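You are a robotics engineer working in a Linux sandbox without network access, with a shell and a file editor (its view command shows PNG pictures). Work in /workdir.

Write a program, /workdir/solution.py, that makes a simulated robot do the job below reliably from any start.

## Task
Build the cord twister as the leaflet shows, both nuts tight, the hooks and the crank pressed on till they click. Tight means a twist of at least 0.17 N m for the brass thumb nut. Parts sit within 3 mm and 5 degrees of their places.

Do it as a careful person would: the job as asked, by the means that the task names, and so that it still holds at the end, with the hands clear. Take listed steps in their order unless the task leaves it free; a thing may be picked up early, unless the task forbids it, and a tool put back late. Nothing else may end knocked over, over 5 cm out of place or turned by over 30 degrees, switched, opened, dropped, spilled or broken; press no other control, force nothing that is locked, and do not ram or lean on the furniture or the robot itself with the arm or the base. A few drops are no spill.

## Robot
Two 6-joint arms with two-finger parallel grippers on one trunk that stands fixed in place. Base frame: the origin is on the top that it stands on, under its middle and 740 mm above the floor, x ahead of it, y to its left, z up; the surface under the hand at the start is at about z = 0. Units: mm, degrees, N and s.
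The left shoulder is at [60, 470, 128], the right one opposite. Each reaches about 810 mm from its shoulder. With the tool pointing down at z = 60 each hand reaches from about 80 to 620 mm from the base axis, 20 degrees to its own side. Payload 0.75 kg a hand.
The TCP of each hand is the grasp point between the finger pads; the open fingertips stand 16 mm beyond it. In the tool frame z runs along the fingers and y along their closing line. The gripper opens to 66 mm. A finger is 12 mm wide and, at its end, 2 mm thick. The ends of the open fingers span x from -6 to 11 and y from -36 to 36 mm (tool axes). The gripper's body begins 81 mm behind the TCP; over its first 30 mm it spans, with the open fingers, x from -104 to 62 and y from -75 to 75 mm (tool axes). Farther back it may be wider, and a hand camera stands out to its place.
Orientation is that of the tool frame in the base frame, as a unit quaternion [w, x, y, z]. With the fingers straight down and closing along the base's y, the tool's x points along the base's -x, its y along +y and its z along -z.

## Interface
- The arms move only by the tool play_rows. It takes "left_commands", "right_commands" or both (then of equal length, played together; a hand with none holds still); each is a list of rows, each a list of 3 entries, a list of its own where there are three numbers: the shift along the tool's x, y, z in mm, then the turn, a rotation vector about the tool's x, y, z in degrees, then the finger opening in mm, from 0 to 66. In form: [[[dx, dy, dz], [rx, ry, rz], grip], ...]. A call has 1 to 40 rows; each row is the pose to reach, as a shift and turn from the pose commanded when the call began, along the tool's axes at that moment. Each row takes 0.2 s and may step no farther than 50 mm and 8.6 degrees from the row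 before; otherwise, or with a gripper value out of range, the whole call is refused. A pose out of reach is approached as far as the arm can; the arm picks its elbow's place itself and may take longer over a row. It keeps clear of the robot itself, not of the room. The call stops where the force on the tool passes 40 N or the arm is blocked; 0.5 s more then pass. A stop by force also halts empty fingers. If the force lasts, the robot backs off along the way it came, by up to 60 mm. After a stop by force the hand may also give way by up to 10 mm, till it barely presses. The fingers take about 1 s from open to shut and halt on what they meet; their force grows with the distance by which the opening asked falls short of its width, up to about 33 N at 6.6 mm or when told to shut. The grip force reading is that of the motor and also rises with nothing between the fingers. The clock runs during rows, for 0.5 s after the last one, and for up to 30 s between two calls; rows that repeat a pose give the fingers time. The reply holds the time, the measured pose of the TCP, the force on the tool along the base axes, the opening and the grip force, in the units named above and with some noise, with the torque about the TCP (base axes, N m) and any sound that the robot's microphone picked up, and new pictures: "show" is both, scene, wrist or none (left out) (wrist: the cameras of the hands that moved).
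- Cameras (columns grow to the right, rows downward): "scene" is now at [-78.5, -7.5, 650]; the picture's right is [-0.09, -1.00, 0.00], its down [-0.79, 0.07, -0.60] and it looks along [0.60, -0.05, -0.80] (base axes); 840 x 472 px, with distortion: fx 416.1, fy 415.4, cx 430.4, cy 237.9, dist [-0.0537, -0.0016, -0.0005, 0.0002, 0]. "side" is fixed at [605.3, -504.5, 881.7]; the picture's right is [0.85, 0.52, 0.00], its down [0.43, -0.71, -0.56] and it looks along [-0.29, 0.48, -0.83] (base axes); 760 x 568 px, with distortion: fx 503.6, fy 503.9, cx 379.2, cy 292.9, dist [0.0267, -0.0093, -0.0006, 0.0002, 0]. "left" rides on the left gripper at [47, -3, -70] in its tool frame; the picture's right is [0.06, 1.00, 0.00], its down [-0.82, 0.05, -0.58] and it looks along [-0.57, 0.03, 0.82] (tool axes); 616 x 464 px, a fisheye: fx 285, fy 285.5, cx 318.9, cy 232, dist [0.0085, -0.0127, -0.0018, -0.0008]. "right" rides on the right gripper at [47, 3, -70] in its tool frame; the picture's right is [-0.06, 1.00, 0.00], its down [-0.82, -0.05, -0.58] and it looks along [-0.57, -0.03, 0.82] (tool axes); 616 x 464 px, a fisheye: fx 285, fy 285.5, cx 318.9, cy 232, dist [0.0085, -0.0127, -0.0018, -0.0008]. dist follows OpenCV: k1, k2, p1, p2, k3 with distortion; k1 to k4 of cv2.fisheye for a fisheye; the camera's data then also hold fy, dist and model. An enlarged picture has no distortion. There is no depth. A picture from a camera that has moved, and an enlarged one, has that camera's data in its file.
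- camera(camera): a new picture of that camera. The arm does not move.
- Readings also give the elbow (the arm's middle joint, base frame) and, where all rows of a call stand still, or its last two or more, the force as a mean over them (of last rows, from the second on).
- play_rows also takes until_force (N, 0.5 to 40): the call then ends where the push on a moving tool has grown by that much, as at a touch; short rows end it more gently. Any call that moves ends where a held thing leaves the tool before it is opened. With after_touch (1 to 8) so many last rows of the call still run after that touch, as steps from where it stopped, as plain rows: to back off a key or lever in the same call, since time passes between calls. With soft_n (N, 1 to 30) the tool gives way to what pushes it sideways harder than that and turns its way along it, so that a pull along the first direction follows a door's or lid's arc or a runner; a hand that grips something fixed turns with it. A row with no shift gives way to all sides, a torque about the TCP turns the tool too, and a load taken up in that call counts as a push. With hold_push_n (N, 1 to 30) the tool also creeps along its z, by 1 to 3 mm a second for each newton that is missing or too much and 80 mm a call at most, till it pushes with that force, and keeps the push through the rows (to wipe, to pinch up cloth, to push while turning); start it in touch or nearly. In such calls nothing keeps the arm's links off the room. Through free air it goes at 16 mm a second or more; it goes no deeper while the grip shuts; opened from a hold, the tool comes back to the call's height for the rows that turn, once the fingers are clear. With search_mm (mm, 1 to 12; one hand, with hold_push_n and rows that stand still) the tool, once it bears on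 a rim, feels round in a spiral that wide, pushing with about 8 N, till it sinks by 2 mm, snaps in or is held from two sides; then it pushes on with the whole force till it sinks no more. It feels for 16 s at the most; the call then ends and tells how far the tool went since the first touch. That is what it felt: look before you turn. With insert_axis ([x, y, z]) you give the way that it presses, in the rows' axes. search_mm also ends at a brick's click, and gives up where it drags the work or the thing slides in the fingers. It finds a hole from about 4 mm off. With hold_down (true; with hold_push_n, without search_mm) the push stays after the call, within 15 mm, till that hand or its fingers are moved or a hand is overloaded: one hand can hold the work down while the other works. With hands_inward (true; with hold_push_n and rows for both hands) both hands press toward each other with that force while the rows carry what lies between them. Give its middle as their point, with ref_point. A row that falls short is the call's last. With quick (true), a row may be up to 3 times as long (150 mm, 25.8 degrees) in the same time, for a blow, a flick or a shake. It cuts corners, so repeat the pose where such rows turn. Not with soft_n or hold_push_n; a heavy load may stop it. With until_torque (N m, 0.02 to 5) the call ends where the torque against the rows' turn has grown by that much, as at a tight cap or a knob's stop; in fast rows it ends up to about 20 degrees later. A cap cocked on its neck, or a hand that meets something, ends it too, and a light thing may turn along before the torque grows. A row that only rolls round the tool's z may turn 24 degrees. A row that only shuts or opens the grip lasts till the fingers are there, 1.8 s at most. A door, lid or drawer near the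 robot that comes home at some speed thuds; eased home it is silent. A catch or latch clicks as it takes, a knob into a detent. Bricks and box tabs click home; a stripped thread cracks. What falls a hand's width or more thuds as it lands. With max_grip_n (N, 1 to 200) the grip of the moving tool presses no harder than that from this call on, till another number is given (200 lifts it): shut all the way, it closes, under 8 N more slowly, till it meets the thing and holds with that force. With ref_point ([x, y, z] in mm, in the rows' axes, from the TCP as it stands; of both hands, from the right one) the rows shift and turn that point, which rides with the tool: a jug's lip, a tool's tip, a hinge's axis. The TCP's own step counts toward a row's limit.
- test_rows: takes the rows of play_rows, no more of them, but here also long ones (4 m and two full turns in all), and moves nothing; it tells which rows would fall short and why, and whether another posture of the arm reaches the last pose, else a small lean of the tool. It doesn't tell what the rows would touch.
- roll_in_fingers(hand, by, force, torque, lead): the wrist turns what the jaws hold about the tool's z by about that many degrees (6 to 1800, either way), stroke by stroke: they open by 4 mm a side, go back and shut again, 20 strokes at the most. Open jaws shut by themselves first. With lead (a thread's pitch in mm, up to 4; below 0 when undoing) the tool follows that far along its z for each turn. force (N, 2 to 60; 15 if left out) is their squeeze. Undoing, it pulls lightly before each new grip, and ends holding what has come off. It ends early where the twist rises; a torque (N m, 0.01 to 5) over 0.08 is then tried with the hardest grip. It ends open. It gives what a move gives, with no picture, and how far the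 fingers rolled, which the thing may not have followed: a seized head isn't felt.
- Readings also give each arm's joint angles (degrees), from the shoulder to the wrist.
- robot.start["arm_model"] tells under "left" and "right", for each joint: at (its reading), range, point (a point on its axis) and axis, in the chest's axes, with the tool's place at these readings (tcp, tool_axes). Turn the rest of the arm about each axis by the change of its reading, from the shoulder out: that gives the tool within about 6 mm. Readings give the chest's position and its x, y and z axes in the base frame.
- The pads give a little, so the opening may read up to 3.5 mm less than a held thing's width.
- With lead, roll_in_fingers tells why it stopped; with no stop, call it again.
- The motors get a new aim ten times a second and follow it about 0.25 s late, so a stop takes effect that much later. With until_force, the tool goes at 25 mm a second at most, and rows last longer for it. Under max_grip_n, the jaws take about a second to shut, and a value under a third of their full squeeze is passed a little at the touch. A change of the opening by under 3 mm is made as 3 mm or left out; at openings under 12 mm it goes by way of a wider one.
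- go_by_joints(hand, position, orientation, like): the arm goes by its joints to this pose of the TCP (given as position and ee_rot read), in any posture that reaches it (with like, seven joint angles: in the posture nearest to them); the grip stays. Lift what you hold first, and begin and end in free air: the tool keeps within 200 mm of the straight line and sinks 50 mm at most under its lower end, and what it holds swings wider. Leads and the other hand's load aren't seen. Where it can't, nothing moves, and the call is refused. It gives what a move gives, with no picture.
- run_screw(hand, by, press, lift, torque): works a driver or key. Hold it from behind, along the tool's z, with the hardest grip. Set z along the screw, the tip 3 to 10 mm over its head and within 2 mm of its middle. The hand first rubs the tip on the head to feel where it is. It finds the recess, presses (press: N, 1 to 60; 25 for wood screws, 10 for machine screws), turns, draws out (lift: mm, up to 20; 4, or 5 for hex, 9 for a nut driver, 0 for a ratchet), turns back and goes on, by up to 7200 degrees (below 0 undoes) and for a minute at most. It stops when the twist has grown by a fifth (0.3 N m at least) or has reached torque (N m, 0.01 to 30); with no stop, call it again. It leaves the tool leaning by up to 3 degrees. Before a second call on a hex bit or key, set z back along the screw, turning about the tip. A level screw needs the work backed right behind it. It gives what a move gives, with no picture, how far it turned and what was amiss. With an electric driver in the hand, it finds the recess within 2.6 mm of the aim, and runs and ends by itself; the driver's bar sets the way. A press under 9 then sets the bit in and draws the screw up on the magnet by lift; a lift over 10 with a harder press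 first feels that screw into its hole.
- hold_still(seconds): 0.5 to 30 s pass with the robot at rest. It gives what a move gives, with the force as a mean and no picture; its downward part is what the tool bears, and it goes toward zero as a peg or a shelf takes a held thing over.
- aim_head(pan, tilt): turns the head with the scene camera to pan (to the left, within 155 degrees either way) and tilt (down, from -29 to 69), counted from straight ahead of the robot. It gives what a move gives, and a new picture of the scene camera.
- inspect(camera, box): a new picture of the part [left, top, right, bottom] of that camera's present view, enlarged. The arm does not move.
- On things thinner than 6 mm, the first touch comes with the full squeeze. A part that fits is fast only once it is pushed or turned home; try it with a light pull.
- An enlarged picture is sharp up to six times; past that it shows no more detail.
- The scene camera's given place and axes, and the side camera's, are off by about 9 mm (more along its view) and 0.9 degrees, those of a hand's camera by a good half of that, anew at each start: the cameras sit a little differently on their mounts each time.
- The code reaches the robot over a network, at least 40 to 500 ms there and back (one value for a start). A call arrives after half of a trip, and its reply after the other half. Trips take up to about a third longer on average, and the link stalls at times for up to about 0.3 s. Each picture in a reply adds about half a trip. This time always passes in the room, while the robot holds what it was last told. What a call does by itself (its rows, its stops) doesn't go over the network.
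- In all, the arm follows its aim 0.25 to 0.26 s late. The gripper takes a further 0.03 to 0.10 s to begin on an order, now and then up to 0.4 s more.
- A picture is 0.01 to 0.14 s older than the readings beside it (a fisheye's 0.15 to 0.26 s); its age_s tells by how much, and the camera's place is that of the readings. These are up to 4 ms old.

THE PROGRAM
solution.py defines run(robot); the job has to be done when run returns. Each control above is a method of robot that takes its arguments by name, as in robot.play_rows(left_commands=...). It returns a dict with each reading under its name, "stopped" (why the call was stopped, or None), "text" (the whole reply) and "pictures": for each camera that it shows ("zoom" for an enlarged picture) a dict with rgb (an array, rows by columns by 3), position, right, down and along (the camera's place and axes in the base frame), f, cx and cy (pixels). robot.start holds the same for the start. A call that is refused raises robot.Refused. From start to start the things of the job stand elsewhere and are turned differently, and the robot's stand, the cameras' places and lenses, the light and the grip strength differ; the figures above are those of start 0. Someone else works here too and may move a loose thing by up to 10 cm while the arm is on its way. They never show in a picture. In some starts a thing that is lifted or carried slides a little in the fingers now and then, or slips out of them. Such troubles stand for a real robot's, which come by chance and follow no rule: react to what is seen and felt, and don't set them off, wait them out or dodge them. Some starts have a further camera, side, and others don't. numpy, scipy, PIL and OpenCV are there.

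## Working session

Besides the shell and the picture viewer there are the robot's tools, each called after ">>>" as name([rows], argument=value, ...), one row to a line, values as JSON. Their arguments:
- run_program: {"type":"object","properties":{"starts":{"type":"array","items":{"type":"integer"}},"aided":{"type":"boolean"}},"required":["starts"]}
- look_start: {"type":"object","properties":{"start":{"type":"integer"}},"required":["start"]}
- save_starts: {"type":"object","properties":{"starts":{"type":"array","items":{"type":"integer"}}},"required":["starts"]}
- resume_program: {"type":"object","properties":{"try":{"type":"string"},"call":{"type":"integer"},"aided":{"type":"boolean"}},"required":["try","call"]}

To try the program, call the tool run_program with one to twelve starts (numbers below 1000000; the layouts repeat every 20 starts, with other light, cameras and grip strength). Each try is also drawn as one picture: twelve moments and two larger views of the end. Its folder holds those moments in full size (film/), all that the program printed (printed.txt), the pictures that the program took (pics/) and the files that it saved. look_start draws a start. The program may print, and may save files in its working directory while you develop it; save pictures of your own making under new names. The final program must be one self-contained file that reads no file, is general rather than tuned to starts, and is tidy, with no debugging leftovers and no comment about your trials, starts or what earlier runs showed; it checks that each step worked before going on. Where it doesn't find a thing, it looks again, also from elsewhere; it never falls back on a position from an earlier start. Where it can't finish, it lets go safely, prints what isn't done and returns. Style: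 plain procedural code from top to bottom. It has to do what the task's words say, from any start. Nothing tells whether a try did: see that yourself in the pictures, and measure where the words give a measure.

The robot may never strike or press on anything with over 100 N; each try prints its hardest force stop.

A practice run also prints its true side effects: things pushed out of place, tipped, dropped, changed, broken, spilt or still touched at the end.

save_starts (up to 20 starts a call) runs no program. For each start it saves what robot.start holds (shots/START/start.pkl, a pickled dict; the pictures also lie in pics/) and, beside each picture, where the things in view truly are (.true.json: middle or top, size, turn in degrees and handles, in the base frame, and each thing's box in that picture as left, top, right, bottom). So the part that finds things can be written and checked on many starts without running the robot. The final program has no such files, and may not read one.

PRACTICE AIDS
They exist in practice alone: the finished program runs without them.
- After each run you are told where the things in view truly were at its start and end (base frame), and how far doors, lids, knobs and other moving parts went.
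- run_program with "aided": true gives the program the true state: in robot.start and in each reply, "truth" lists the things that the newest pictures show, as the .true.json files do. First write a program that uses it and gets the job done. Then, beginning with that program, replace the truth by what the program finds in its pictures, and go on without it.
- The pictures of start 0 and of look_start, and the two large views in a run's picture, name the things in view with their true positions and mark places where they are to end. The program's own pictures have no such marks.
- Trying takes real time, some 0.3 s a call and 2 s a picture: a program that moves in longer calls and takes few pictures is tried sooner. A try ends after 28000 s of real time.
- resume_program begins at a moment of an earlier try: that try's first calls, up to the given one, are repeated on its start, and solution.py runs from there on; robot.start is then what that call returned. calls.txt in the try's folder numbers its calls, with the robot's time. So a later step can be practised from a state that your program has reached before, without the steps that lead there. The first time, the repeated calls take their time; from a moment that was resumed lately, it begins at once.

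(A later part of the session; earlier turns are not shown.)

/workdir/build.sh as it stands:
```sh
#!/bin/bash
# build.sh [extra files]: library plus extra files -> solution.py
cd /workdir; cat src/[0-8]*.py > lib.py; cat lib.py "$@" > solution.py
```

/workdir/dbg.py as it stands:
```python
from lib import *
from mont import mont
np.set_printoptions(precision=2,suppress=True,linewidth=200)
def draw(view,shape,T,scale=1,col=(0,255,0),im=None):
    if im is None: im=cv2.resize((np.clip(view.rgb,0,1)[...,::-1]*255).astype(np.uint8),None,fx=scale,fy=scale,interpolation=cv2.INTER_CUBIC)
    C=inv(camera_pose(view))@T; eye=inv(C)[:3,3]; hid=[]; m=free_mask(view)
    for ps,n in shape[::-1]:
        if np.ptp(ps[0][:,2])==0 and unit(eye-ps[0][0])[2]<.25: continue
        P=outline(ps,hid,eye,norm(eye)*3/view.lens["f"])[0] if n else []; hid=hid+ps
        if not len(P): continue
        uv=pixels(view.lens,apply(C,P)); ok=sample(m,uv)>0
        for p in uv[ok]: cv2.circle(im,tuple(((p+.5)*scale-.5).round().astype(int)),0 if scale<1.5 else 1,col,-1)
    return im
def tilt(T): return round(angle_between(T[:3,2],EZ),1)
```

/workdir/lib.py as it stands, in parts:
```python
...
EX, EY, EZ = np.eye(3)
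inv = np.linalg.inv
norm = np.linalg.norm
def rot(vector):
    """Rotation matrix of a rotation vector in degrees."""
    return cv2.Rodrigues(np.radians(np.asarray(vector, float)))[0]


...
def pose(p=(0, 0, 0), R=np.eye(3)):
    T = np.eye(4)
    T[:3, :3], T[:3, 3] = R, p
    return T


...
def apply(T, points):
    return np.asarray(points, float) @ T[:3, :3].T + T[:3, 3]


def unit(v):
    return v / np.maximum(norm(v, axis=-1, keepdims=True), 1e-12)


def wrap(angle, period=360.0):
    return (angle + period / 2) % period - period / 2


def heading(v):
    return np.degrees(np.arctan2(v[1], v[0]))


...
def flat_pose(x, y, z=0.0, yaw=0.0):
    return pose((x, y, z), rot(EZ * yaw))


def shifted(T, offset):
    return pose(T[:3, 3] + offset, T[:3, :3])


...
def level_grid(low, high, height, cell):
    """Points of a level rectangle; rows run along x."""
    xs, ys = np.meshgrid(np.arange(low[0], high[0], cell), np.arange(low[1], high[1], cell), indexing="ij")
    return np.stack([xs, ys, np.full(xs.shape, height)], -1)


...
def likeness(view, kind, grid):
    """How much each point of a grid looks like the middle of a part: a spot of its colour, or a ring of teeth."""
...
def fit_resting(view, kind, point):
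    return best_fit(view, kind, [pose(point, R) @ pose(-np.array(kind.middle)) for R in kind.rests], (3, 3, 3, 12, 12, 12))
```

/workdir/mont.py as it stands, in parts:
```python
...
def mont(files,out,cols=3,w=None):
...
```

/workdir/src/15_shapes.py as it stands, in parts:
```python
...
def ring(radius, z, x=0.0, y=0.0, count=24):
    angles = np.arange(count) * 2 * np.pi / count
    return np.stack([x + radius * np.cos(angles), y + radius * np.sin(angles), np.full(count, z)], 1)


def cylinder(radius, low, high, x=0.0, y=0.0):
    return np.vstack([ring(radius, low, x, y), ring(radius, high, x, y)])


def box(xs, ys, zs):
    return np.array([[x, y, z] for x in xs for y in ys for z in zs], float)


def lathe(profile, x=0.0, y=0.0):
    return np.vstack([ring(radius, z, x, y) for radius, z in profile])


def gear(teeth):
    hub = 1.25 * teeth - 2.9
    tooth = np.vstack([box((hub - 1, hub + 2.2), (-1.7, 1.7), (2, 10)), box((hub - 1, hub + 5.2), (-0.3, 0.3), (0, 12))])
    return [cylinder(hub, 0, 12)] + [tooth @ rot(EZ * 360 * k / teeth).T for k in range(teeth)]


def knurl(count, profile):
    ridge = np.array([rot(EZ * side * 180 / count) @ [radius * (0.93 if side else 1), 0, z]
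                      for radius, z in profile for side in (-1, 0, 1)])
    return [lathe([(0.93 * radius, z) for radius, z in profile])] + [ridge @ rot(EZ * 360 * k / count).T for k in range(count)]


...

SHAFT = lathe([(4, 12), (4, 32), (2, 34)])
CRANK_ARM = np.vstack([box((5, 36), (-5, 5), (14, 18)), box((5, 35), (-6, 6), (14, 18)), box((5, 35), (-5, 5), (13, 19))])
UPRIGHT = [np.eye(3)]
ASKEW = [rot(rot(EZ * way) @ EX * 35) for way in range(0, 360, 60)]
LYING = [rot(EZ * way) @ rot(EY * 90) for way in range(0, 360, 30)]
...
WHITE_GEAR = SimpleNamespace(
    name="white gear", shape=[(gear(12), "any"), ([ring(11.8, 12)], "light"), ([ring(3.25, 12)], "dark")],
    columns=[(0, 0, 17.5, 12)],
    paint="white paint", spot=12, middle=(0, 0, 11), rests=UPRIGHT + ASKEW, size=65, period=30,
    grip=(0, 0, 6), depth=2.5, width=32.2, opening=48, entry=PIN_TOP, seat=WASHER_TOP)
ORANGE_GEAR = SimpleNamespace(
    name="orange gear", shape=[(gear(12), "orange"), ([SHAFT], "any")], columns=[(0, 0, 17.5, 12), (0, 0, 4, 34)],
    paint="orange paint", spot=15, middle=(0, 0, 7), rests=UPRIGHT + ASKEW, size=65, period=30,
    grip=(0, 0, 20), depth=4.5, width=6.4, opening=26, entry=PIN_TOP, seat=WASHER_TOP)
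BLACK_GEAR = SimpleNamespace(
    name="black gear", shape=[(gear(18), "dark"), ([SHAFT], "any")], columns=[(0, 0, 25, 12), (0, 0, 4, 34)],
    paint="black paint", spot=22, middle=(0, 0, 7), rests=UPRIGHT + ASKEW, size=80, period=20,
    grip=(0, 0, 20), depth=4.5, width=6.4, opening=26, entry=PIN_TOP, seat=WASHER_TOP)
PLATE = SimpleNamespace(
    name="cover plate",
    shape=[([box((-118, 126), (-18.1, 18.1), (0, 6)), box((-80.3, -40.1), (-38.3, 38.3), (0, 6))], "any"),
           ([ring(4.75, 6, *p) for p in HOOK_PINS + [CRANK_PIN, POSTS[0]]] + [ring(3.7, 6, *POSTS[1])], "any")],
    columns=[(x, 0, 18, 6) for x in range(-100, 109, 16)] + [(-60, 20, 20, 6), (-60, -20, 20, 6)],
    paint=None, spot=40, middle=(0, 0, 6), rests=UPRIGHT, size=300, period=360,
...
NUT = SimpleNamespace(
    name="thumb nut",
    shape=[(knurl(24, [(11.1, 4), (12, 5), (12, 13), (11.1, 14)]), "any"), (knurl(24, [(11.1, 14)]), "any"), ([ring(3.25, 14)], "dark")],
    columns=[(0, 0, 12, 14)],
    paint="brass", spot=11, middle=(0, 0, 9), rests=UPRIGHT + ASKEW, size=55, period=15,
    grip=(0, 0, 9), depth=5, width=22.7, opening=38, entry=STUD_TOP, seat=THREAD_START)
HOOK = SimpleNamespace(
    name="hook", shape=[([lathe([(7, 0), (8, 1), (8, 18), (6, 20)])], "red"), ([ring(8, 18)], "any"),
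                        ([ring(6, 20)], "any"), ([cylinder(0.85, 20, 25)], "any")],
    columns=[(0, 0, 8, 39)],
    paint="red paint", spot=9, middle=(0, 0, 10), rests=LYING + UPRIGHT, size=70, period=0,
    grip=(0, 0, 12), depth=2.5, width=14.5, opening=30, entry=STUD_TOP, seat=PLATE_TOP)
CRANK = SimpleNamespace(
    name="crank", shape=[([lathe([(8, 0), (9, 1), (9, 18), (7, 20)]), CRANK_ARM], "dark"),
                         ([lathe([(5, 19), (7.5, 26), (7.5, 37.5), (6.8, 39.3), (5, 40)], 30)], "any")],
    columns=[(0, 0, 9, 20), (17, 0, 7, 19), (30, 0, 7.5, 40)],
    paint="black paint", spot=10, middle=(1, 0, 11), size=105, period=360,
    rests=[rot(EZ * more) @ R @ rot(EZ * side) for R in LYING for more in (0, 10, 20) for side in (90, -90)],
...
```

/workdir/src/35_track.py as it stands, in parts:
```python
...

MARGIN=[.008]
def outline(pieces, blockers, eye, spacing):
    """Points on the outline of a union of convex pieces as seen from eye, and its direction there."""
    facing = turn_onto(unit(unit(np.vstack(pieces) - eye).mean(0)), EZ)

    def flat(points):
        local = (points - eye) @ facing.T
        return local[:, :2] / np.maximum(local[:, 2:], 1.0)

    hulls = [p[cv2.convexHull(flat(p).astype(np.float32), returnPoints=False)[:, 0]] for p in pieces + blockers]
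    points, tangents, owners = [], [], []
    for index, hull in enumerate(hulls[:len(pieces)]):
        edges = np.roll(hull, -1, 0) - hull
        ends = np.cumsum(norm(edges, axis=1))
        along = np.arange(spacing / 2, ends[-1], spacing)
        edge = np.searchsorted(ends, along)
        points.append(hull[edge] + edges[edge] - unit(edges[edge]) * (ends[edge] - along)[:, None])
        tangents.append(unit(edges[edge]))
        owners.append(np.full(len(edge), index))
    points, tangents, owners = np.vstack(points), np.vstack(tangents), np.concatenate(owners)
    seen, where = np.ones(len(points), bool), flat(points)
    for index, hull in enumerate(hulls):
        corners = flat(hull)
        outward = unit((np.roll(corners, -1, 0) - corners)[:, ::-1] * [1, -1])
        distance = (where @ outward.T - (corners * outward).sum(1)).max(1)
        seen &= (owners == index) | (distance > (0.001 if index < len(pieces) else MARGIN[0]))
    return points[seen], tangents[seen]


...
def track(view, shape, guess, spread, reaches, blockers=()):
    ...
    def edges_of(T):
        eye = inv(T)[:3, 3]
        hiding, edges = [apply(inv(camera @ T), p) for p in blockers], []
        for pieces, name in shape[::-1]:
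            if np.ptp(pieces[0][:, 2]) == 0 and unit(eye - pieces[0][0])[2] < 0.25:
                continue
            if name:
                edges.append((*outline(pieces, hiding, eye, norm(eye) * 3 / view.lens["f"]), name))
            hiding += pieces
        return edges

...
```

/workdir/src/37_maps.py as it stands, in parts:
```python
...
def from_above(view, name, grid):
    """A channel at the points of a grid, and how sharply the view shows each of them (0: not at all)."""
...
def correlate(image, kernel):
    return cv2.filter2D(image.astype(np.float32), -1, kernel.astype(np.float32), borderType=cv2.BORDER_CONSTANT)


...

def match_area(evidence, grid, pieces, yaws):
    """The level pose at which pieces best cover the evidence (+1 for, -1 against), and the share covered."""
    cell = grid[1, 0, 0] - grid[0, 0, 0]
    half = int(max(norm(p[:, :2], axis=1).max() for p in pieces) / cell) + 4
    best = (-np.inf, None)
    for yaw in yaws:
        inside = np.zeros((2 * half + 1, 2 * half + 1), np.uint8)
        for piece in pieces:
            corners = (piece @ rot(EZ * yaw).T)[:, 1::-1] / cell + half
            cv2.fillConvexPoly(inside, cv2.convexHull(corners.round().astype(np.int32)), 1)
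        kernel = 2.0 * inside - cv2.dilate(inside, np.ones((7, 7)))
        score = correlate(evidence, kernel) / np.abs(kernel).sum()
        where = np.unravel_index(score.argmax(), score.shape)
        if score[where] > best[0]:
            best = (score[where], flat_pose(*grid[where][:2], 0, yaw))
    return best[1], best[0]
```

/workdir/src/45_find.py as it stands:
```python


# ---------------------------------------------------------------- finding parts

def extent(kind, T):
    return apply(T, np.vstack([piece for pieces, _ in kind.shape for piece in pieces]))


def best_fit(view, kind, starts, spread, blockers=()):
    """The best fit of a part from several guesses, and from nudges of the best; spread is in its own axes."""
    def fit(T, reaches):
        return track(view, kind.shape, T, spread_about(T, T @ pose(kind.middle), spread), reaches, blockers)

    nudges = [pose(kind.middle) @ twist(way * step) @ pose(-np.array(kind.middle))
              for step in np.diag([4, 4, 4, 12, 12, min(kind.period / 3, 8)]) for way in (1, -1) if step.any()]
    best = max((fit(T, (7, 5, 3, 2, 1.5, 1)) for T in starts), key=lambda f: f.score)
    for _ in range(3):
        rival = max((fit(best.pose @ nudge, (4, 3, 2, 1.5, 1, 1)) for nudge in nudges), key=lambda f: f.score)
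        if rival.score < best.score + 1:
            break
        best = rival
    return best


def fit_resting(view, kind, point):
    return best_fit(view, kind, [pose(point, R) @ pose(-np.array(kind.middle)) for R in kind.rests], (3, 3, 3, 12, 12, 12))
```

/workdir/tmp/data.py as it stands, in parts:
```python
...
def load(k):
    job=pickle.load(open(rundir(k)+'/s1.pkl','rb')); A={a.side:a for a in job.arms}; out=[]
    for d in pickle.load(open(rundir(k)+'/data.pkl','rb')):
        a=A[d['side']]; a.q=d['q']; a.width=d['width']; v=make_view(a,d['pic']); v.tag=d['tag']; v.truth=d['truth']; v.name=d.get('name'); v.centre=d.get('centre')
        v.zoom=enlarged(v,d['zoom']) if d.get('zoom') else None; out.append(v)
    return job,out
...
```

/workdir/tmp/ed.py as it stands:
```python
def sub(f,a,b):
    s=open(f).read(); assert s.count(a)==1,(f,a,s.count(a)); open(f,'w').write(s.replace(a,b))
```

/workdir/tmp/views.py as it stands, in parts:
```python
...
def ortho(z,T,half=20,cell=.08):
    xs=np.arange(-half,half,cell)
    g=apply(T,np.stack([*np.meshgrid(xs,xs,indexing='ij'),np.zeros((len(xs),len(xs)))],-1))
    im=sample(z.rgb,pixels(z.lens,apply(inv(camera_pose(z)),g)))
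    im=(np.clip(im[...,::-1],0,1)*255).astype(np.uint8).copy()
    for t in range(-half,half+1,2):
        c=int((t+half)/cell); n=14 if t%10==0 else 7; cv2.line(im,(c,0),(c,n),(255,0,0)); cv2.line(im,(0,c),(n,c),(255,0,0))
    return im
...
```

View /workdir/tmp/m.png

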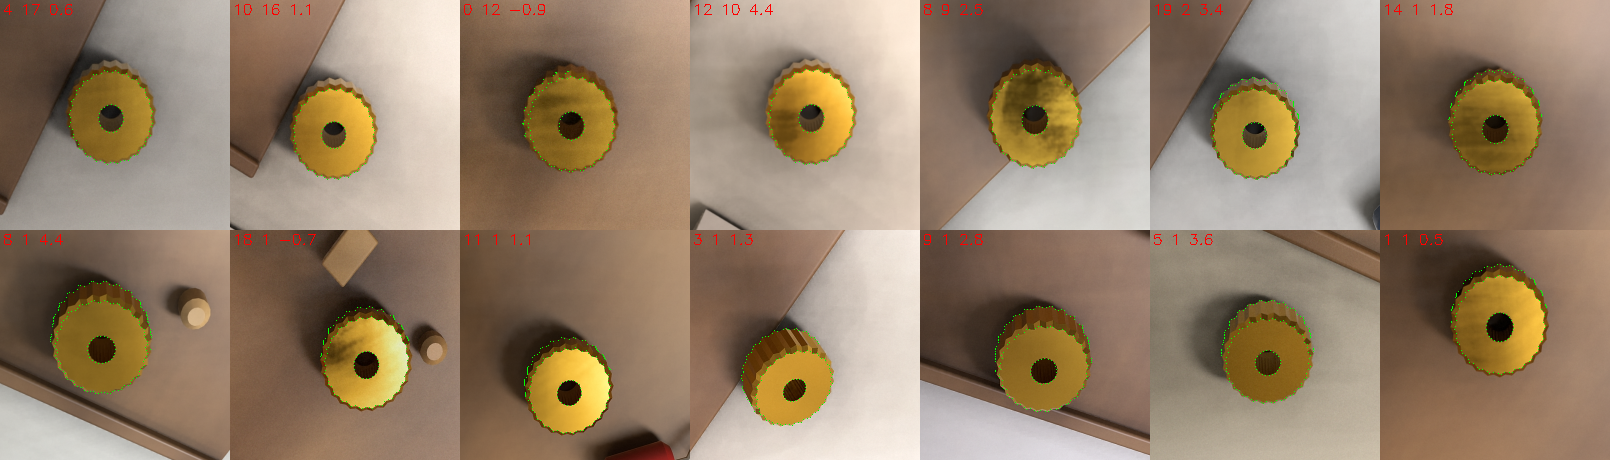

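```bash
cd /workdir && python3 - <<'E'
exec(open('tmp/ed.py').read())
f='src/35_track.py'
sub(f,'MARGIN=[.008]\n','')
sub(f,'''def outline(pieces, blockers, eye, spacing):
    """Points on the outline of a union of convex pieces as seen from eye, and its direction there."""''','''def outline(pieces, covers, blockers, eye, spacing):
    """Points on the outline of a union of convex pieces as seen from eye, and its direction there.
    Covers hide what lies behind them, blockers also what is seen just beside them."""''')
sub(f,'for p in pieces + blockers]','for p in pieces + covers + blockers]\n    margins = [0.001] * len(pieces) + [0.003] * len(covers) + [0.008] * len(blockers)')
sub(f,'(distance > (0.001 if index < len(pieces) else MARGIN[0]))','(distance > margins[index])')
sub(f,'''        hiding, edges = [apply(inv(camera @ T), p) for p in blockers], []''','''        covers, hiding, edges = [], [apply(inv(camera @ T), p) for p in blockers], []''')
sub(f,'''outline(pieces, hiding, eye, norm(eye) * 3 / view.lens["f"]), name))
            hiding += pieces''','''outline(pieces, covers, hiding, eye, norm(eye) * 3 / view.lens["f"]), name))
            (covers if name else hiding).extend(pieces)''')
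f='src/15_shapes.py'
sub(f,'''shape=[(gear(12), "any"), ([ring(11.8, 12)], "light"), ([ring(3.25, 12)], "dark")],
    columns=[(0, 0, 17.5, 12)],''','''shape=[([ring(12.1, 12, count=36)] + TOOTH_RIDGES, "light"), ([ring(3.25, 12)], "dark")],
    columns=[(0, 0, 17.5, 12)],''')
sub(f,'''SHAFT = lathe''','''TOOTH_RIDGES = [box((10, 17.1), (-0.35, 0.35), (12,)) @ rot(EZ * 30 * k).T for k in range(12)]
NUT_PROFILE = [(11.2, 4), (12.1, 5), (12.1, 13), (11.2, 14)]
SHAFT = lathe''')
sub(f,'''    name="thumb nut",
    shape=[(knurl(24, [(11.1, 4), (12, 5), (12, 13), (11.1, 14)]), "any"), (knurl(24, [(11.1, 14)]), "any"), ([ring(3.25, 14)], "dark")],
''','''    name="thumb nut", shape=[(knurl(24, NUT_PROFILE), "any"), (knurl(24, NUT_PROFILE[2:3]), "any"),
                             (knurl(24, NUT_PROFILE[3:]), "any"), ([ring(3.25, 14)], "dark")],
''')
sub('dbg.py','outline(ps,hid,eye','outline(ps,hid,[],eye')
E
./build.sh dev/log.py dev/t11.py; cat > tmp/fitall.py <<'E'
from tmp.data import *
import time,sys
K={'white':(WHITE_GEAR,(0,0,6)),'orange':(ORANGE_GEAR,(0,0,17)),'black gear':(BLACK_GEAR,(0,0,17)),'nut':(NUT,(0,0,7)),'red':(HOOK,(0,0,19.3)),'crank':(CRANK,(14,0,20))}
ims=[];R={};bad=[]
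for k in range(20):
  job,V=load(k)
  for v in V:
    if v.zoom is None: continue
    n=[n for n in K if n in v.name][0]; kind,c0=K[n]
    if n not in sys.argv[1:] and sys.argv[1:]: continue
    t=min((t for t in v.truth if t['name']==v.name),key=lambda t:norm(np.array(t['centre'])-v.centre))
    c=np.array(t['centre'][:2]); g=level_grid(c-70,c+70,13,1.); sc=likeness(v,kind,g); sc[norm(g[...,:2]-c,axis=2)>(35 if n=='crank' else 24)]=-1
    p=g[np.unravel_index(sc.argmax(),sc.shape)]; t0=time.time()
    f=fit_resting(v.zoom,kind,p)
    e=wrap(heading(f.pose[:,2])-t['yaw']+90) if n in('red','crank') else 0
    r=(abs(tilt(f.pose)-t['tilt']),apply(f.pose,c0)[2]-t['centre'][2],f.support,abs(e),time.time()-t0,sc.max()); R.setdefault(n,[]).append(r)
    im=cv2.resize(draw(v.zoom,kind.shape,f.pose),(230,230),interpolation=cv2.INTER_AREA); cv2.putText(im,f'{k} s{f.support:.2f} t{r[0]:.0f} z{r[1]:.1f}',(2,14),0,.5,(0,0,255),1); ims.append(im); bad.append(r[0]/3+abs(r[1])/2+r[3]/5+3*(1-r[2]))
for n,E in R.items():
  E=np.array(E); print(n,'tilt',np.percentile(E[:,0],[50,90,100]),'z',np.percentile(E[:,1],[0,10,50,90,100]),'sup',np.percentile(E[:,2],[0,10,50]),'yaw',E[:,3].max().round(),'t',E[:,4].mean().round(1),'sc',E[:,5].min().round(2))
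mont([ims[i] for i in np.argsort(bad)[::-1][:14]],'tmp/m.png',7)
E
./py tmp/fitall.py
```

```text
white tilt [0.4  0.71 0.9 ] z [-1.63  0.36  1.62  3.05  5.05] sup [0.9  0.93 0.98] yaw 0.0 t 0.5 sc 0.93
orange tilt [ 0.4   0.83 13.6 ] z [-1.62 -0.57  1.08  2.19  4.03] sup [0.54 0.92 0.97] yaw 0.0 t 0.8 sc 0.47
black gear tilt [0.3  0.51 0.6 ] z [-1.54 -0.84  0.55  2.09  3.21] sup [0.85 0.86 0.89] yaw 0.0 t 0.9 sc 0.84
nut tilt [0.3 0.7 1.4] z [-1.38 -0.45  0.24  1.34  2.84] sup [0.78 0.8  0.84] yaw 0.0 t 2.8 sc 0.7
red tilt [0.5 1.6 7.1] z [-2.62 -0.77  0.32  1.18  3.91] sup [0.79 0.85 0.92] yaw 179.0 t 0.4 sc 0.68
crank tilt [1.45 5.27 6.8 ] z [-3.01 -1.02 -0.13  0.64  0.8 ] sup [0.69 0.73 0.8 ] yaw 2.0 t 1.6 sc 0.51
```

View /workdir/tmp/m.png

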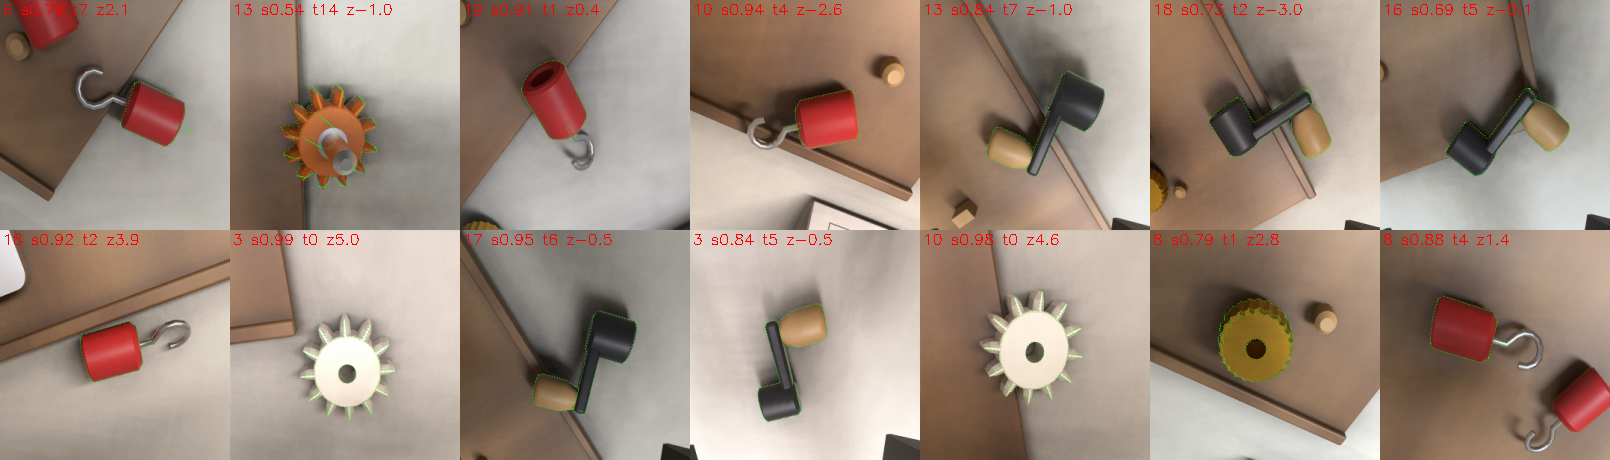

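```bash
cd /workdir && python3 - <<'E'
exec(open('tmp/ed.py').read())
f='src/15_shapes.py'
sub(f,'''ASKEW = [rot(rot(EZ * way) @ EX * 35) for way in range(0, 360, 60)]''','''ASKEW = [rot(rot(EZ * way) @ EX * tilt) @ rot(EZ * way / 7) for tilt in (16, 38) for way in range(tilt, 360, 60)]''')
sub(f,'''shape=[([lathe([(7, 0), (8, 1), (8, 18), (6, 20)])], "red"), ([ring(8, 18)], "any"),
                        ([ring(6, 20)], "any"), ([cylinder(0.85, 20, 25)], "any")],''','''shape=[([lathe([(7, 0), (8, 1), (8, 18), (6, 20)])], "red"), ([ring(8, 18)], "any"),
                        ([ring(6, 20)], "any"), ([cylinder(0.85, 20, 25), WIRE_LOOP], "any")],''')
sub(f,'''SHAFT = lathe''','''WIRE_LOOP = lathe([(5.8, -0.8), (6.5, 0), (5.8, 0.8)])[:, ::-1] + [0, 0, 32.2]
SHAFT = lathe''')
sub(f,'size=70, period=0,','size=70, period=180,')
sub('src/45_find.py','min(kind.period / 3, 8)]) for way in (1, -1) if step.any()]','min(kind.period / 3, 25)]) for way in (1, -1)]')
f='src/37_maps.py'
s=open(f).read(); i=s.index('def match_area')
open(f,'w').write(s[:i]+'''def match_flat(view, shape, grid):
    """The level pose at which a flat shape's edges best lie on the view's, and the share of them that do."""
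    cell = grid[1, 0, 0] - grid[0, 0, 0]
    colours, sharpness = from_above(view, "any", grid)
    dx, dy = np.gradient(cv2.GaussianBlur(colours, (0, 0), 1.0), axis=(0, 1))
    direction = ((dx + 1j * dy) ** 2).sum(2) / ((dx ** 2 + dy ** 2).sum(2) + 0.003)
    direction *= cv2.erode(sharpness, np.ones((5, 5))) > 0
    edges = [outline(pieces, [], [], EZ * 5000, 1.0) for pieces, name in shape if name]
    points, tangents = ((np.vstack(column)[:, :2] @ [1, 1j]) for column in zip(*edges))
    half = int(np.abs(points).max() / cell) + 2
    best = (-np.inf, None)
    for yaw in range(0, 360, 3):
        turn, kernel = np.exp(1j * np.radians(yaw)), np.zeros((2 * half + 1, 2 * half + 1), complex)
        cells = np.round(points * turn / cell) + half * (1 + 1j)
        np.add.at(kernel, (cells.real.astype(int), cells.imag.astype(int)), -(tangents * turn) ** 2 / len(points))
        score = correlate(direction.real, kernel.real) + correlate(direction.imag, kernel.imag)
        where = np.unravel_index(score.argmax(), score.shape)
        best = max(best, (score[where], flat_pose(*grid[where][:2], 0, yaw)), key=lambda option: option[0])
    return best[1], best[0]


'''+s[i:])
E
./build.sh dev/log.py dev/t11.py; ./py tmp/fitall.py red orange; cat > tmp/b.py <<'E'
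from tmp.data import *
import time
for k in range(20):
  job,V=load(k); s=''
  for v in V:
    if v.arm.side!='right' or v.tag!='survey': continue
    t=[t for u in V for t in u.truth if 'plate' in t['name']][0]; t0=time.time()
    T,sc=match_flat(v,PLATE.shape,level_grid((60,-600),(560,0),20,3.))
    e=norm(apply(T,(4,0,0))[:2]-t['centre'][:2]); s+=f' | {sc:.2f} {e:.0f} {wrap(heading(T[:,0])-t["yaw"]):.0f}'
    if sc>.3:
      f=best_fit(v,PLATE,[shifted(T,EZ*14)],(4,4,4,3,3,3)); s+=f' ({f.support:.2f} z{f.pose[2,3]:.1f} t{tilt(f.pose)})'
  print(k,s,round(time.time()-t0,1))
E
./py tmp/b.py
```

```text
orange tilt [0.4  0.92 2.3 ] z [-1.66 -0.44  1.08  2.19  4.05] sup [0.9  0.92 0.97] yaw 0.0 t 0.9 sc 0.47
red tilt [1.   3.13 5.6 ] z [-3.47 -1.96 -0.43  0.95  3.36] sup [0.74 0.78 0.84] yaw 19.0 t 0.7 sc 0.68
0  | 0.84 5 -1 (0.97 z13.5 t0.7) | 0.40 5 -1 (0.99 z12.3 t1.2) | 0.42 2 -1 (0.97 z11.3 t3.0) | 0.71 2 -1 (0.87 z17.9 t7.6) 1.1
1  | 0.85 9 0 (0.97 z13.1 t0.3) | 0.49 9 0 (0.99 z16.9 t11.6) | 0.79 5 0 (0.93 z9.1 t0.4) | 0.67 5 0 (0.92 z13.2 t5.5) 0.8
2  | 0.84 2 -1 (0.97 z13.3 t0.9) | 0.37 288 92 (0.46 z7.1 t12.5) | 0.69 2 -1 (0.95 z4.5 t2.9) | 0.68 2 -1 (0.86 z13.8 t6.7) 1.1
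3  | 0.87 10 0 (0.97 z11.1 t2.0) | 0.39 10 0 (1.00 z5.1 t5.9) | 0.55 13 0 (0.90 z11.7 t4.8) | 0.64 13 0 (0.74 z20.8 t8.4) 0.7
4  | 0.83 3 0 (0.97 z9.7 t1.3) | 0.53 5 0 (0.99 z13.1 t5.4) | 0.63 2 0 (0.93 z12.0 t3.7) | 0.52 3 0 (0.94 z13.7 t5.6) 0.8
5  | 0.83 2 -1 (0.97 z9.8 t1.6) | 0.47 2 -1 (0.99 z12.1 t7.0) | 0.46 3 -1 (0.96 z9.7 t4.6) | 0.74 1 -1 (0.77 z19.4 t9.3) 1.3
6  | 0.83 7 0 (0.97 z12.2 t0.5) | 0.44 7 0 (0.99 z16.6 t3.4) | 0.66 7 0 (0.93 z6.8 t2.6) | 0.78 7 0 (0.84 z17.4 t6.8) 0.8
7  | 0.86 11 0 (0.96 z12.2 t1.9) | 0.40 11 0 (1.00 z10.5 t3.7) | 0.45 15 0 (0.94 z12.7 t4.9) | 0.69 14 0 (0.75 z20.9 t8.4) 0.8
8  | 0.74 5 0 (0.96 z12.6 t2.4) | 0.39 369 -90 (0.57 z10.5 t13.2) | 0.37 276 87 (0.70 z15.8 t27.9) | 0.60 6 -3 (0.80 z23.2 t5.6) 1.0
9  | 0.84 1 0 (0.97 z11.5 t2.9) | 0.38 4 0 (1.00 z4.8 t6.4) | 0.37 363 -90 (0.69 z17.8 t6.2) | 0.66 1 0 (0.79 z22.9 t7.6) 1.1
10  | 0.79 4 0 (0.97 z11.5 t2.3) | 0.40 9 0 (1.00 z9.7 t3.0) | 0.54 10 0 (0.93 z12.1 t4.6) | 0.67 11 0 (0.78 z22.4 t5.2) 1.1
11  | 0.85 9 0 (0.95 z14.5 t0.6) | 0.50 5 0 (0.98 z17.0 t8.8) | 0.83 9 0 (0.91 z9.8 t0.8) | 0.64 9 0 (0.88 z12.1 t6.2) 1.0
12  | 0.86 3 0 (0.97 z13.5 t0.3) | 0.43 1 0 (1.00 z15.8 t7.9) | 0.64 5 0 (0.94 z11.5 t1.4) | 0.72 3 0 (0.93 z12.9 t5.2) 0.8
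13  | 0.81 4 -0 (0.97 z12.9 t0.6) | 0.45 7 -0 (1.00 z12.5 t1.0) | 0.59 7 -0 (0.95 z11.0 t1.8) | 0.77 4 -0 (0.86 z16.2 t7.3) 0.7
14  | 0.87 2 0 (0.96 z12.2 t2.4) | 0.38 2 0 (0.99 z9.6 t3.0) | 0.38 170 -180 (0.49 z18.4 t12.7) | 0.65 1 0 (0.77 z22.3 t4.9) 1.0
15  | 0.84 3 1 (0.97 z15.2 t0.2) | 0.38 6 1 (1.00 z11.3 t0.4) | 0.78 6 1 (0.95 z11.2 t0.5) | 0.73 6 1 (0.85 z14.7 t7.4) 0.7
16  | 0.83 2 -2 (0.95 z16.6 t9.1) | 0.30 172 91 (0.35 z9.6 t16.8) | 0.76 5 -2 (0.94 z10.3 t0.7) | 0.66 5 -2 (0.92 z12.4 t4.9) 1.0
17  | 0.73 2 -1 (0.95 z13.5 t4.9) | 0.38 4 2 (0.98 z10.1 t4.9) | 0.37 324 92 (0.58 z16.3 t4.8) | 0.52 4 -1 (0.82 z20.5 t4.0) 0.7
18  | 0.82 8 1 (0.97 z8.7 t3.4) | 0.39 365 -89 (0.60 z17.3 t12.6) | 0.54 5 1 (0.95 z5.1 t3.3) | 0.63 9 1 (0.78 z20.3 t6.5) 0.7
19  | 0.84 5 -1 (0.96 z12.7 t0.6) | 0.53 5 -1 (0.97 z14.2 t1.8) | 0.78 7 -1 (0.91 z6.0 t2.3) | 0.64 5 -1 (0.87 z12.0 t4.8) 1.0
```

```bash
cd /workdir && cat > tmp/b.py <<'E'
from tmp.data import *
from tmp.views import ortho
import copy
ims=[]
body=copy.copy(HOOK); body.shape=HOOK.shape[:3]+[([cylinder(.85,20,25)],'any')]
for k in (0,4,12,13,15,19):
  job,V=load(k); v=[v for v in V if v.name=='red hook'][0]; c=np.array(v.centre[:2])
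  g=level_grid(c-24,c+24,13,1.); sc=likeness(v,HOOK,g); p=g[np.unravel_index(sc.argmax(),sc.shape)]
  f=fit_resting(v.zoom,body,p); a=f.pose[:3,2]; side=unit(np.cross(EZ,a))
  ims.append(ortho(v.zoom,pose(apply(f.pose,(0,0,28)),np.array([a,side,np.cross(a,side)]).T),14,.07))
mont(ims,'tmp/m.png',3)
E
./py tmp/b.py
```

```text
(no output)
```

View /workdir/tmp/m.png

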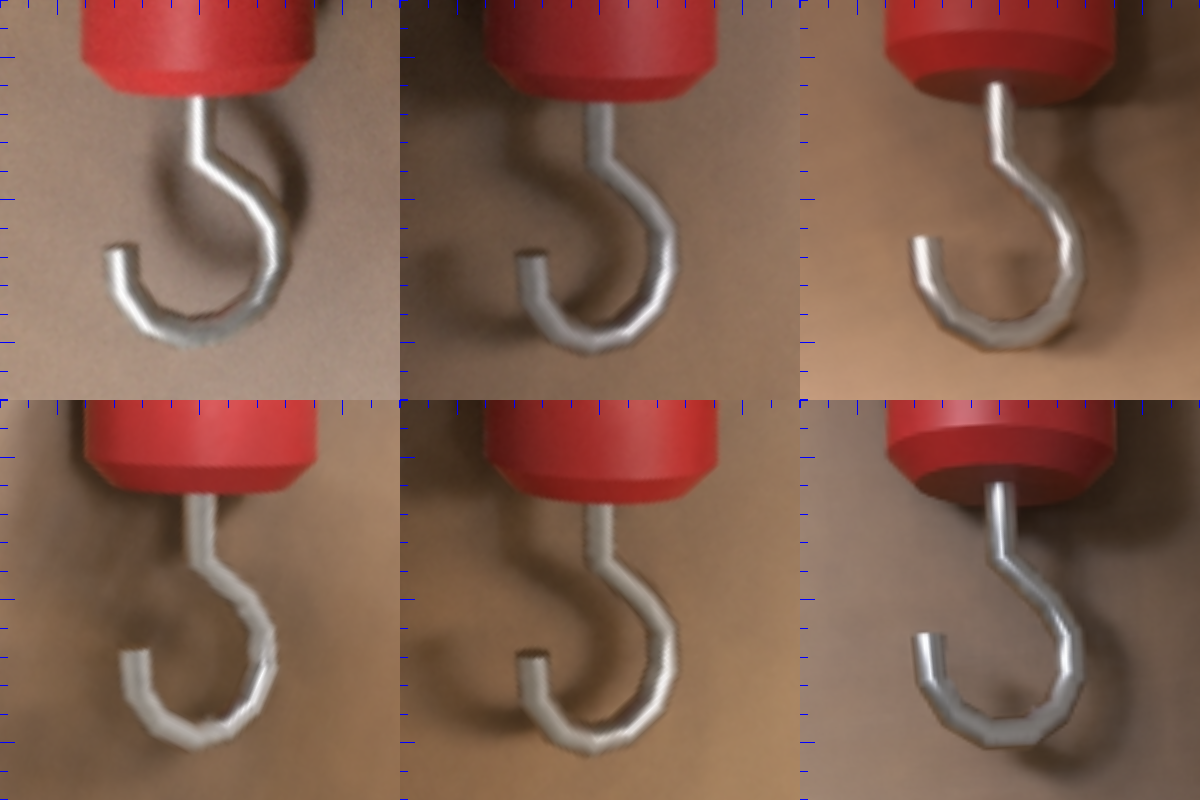

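```bash
cd /workdir && python3 - <<'E'
exec(open('tmp/ed.py').read())
f='src/15_shapes.py'
sub(f,'''([cylinder(0.85, 20, 25), WIRE_LOOP], "any")''','''(WIRE, "any")''')
sub(f,'''WIRE_LOOP = lathe([(5.8, -0.8), (6.5, 0), (5.8, 0.8)])[:, ::-1] + [0, 0, 32.2]
''','''WIRE_PATH = np.array([(0, 0, 20.9), (0, 0, 25), (0, 3.7, 28.7), (0, 4.9, 31.5), (0, 4.7, 34.3), (0, 2.9, 36.7),
                      (0, 0, 37.6), (0, -2.9, 36.7), (0, -4.7, 34.3), (0, -5, 32)])
BEAD = 0.95 * unit(box(*[(-1, 0, 1)] * 3))
WIRE = [np.vstack([a + BEAD, b + BEAD]) for a, b in zip(WIRE_PATH, WIRE_PATH[1:])]
''')
sub(f,'rests=LYING + UPRIGHT, size=70, period=180,','rests=[R @ rot(EZ * roll) for R in LYING + UPRIGHT for roll in (0, 180)],\n    size=70, period=360,')
E
./build.sh dev/log.py dev/t11.py; ./py tmp/fitall.py red; cat > tmp/b.py <<'E'
from tmp.data import *
import copy
PL=copy.copy(PLATE); out={}
def top(w,z=6): return ([box((-118, 126), (-w, w), (z,)), box((-80.3, -40.1), (-20.2-w, 20.2+w), (z,))], "any")
var={'sil':PLATE.shape,'top':[top(18.1),PLATE.shape[1]],'top17.5':[top(17.5),PLATE.shape[1]],'both':[PLATE.shape[0],top(18.1),PLATE.shape[1]],'holes':PLATE.shape[1:]}
ims=[]
for k in range(20):
  job,V=load(k); v=[v for v in V if v.name=='cover plate'][0]
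  T,sc=match_flat(v,PLATE.shape,level_grid((60,-600),(560,0),20,3.))
  for n,PL.shape in var.items():
    f=best_fit(v,PL,[shifted(T,EZ*14)],(4,4,4,3,3,3)); out.setdefault(n,[]).append((f.pose[2,3]-14,tilt(f.pose),f.support,sc))
    if n=='top' and k in(3,9,16): ims.append(draw(v,PL.shape,f.pose,2)[:600,200:1000])
for n,E in out.items(): print(n,np.percentile(E,[0,50,100],axis=0).T.ravel())
mont(ims,'tmp/m.png',2)
E
./py tmp/b.py
```

```text
red tilt [0.65 2.   5.5 ] z [-2.44 -0.97  0.1   1.01  5.62] sup [0.73 0.79 0.87] yaw 16.0 t 1.2 sc 0.68
sil [-1.84  0.2   1.59  0.1   0.7   3.6   0.96  0.98  0.99  0.6   0.65  0.7 ]
top [-1.79  0.39  1.92  0.1   0.65  1.8   0.97  0.98  0.99  0.6   0.65  0.7 ]
top17.5 [-0.31  1.76  3.72  0.4   1.6   5.5   0.89  0.94  0.97  0.6   0.65  0.7 ]
both [-1.79  0.39  1.92  0.1   0.8   3.1   0.97  0.98  0.99  0.6   0.65  0.7 ]
holes [-2.38 -0.06  1.48  0.    0.3  10.    1.    1.    1.    0.6   0.65  0.7 ]
```

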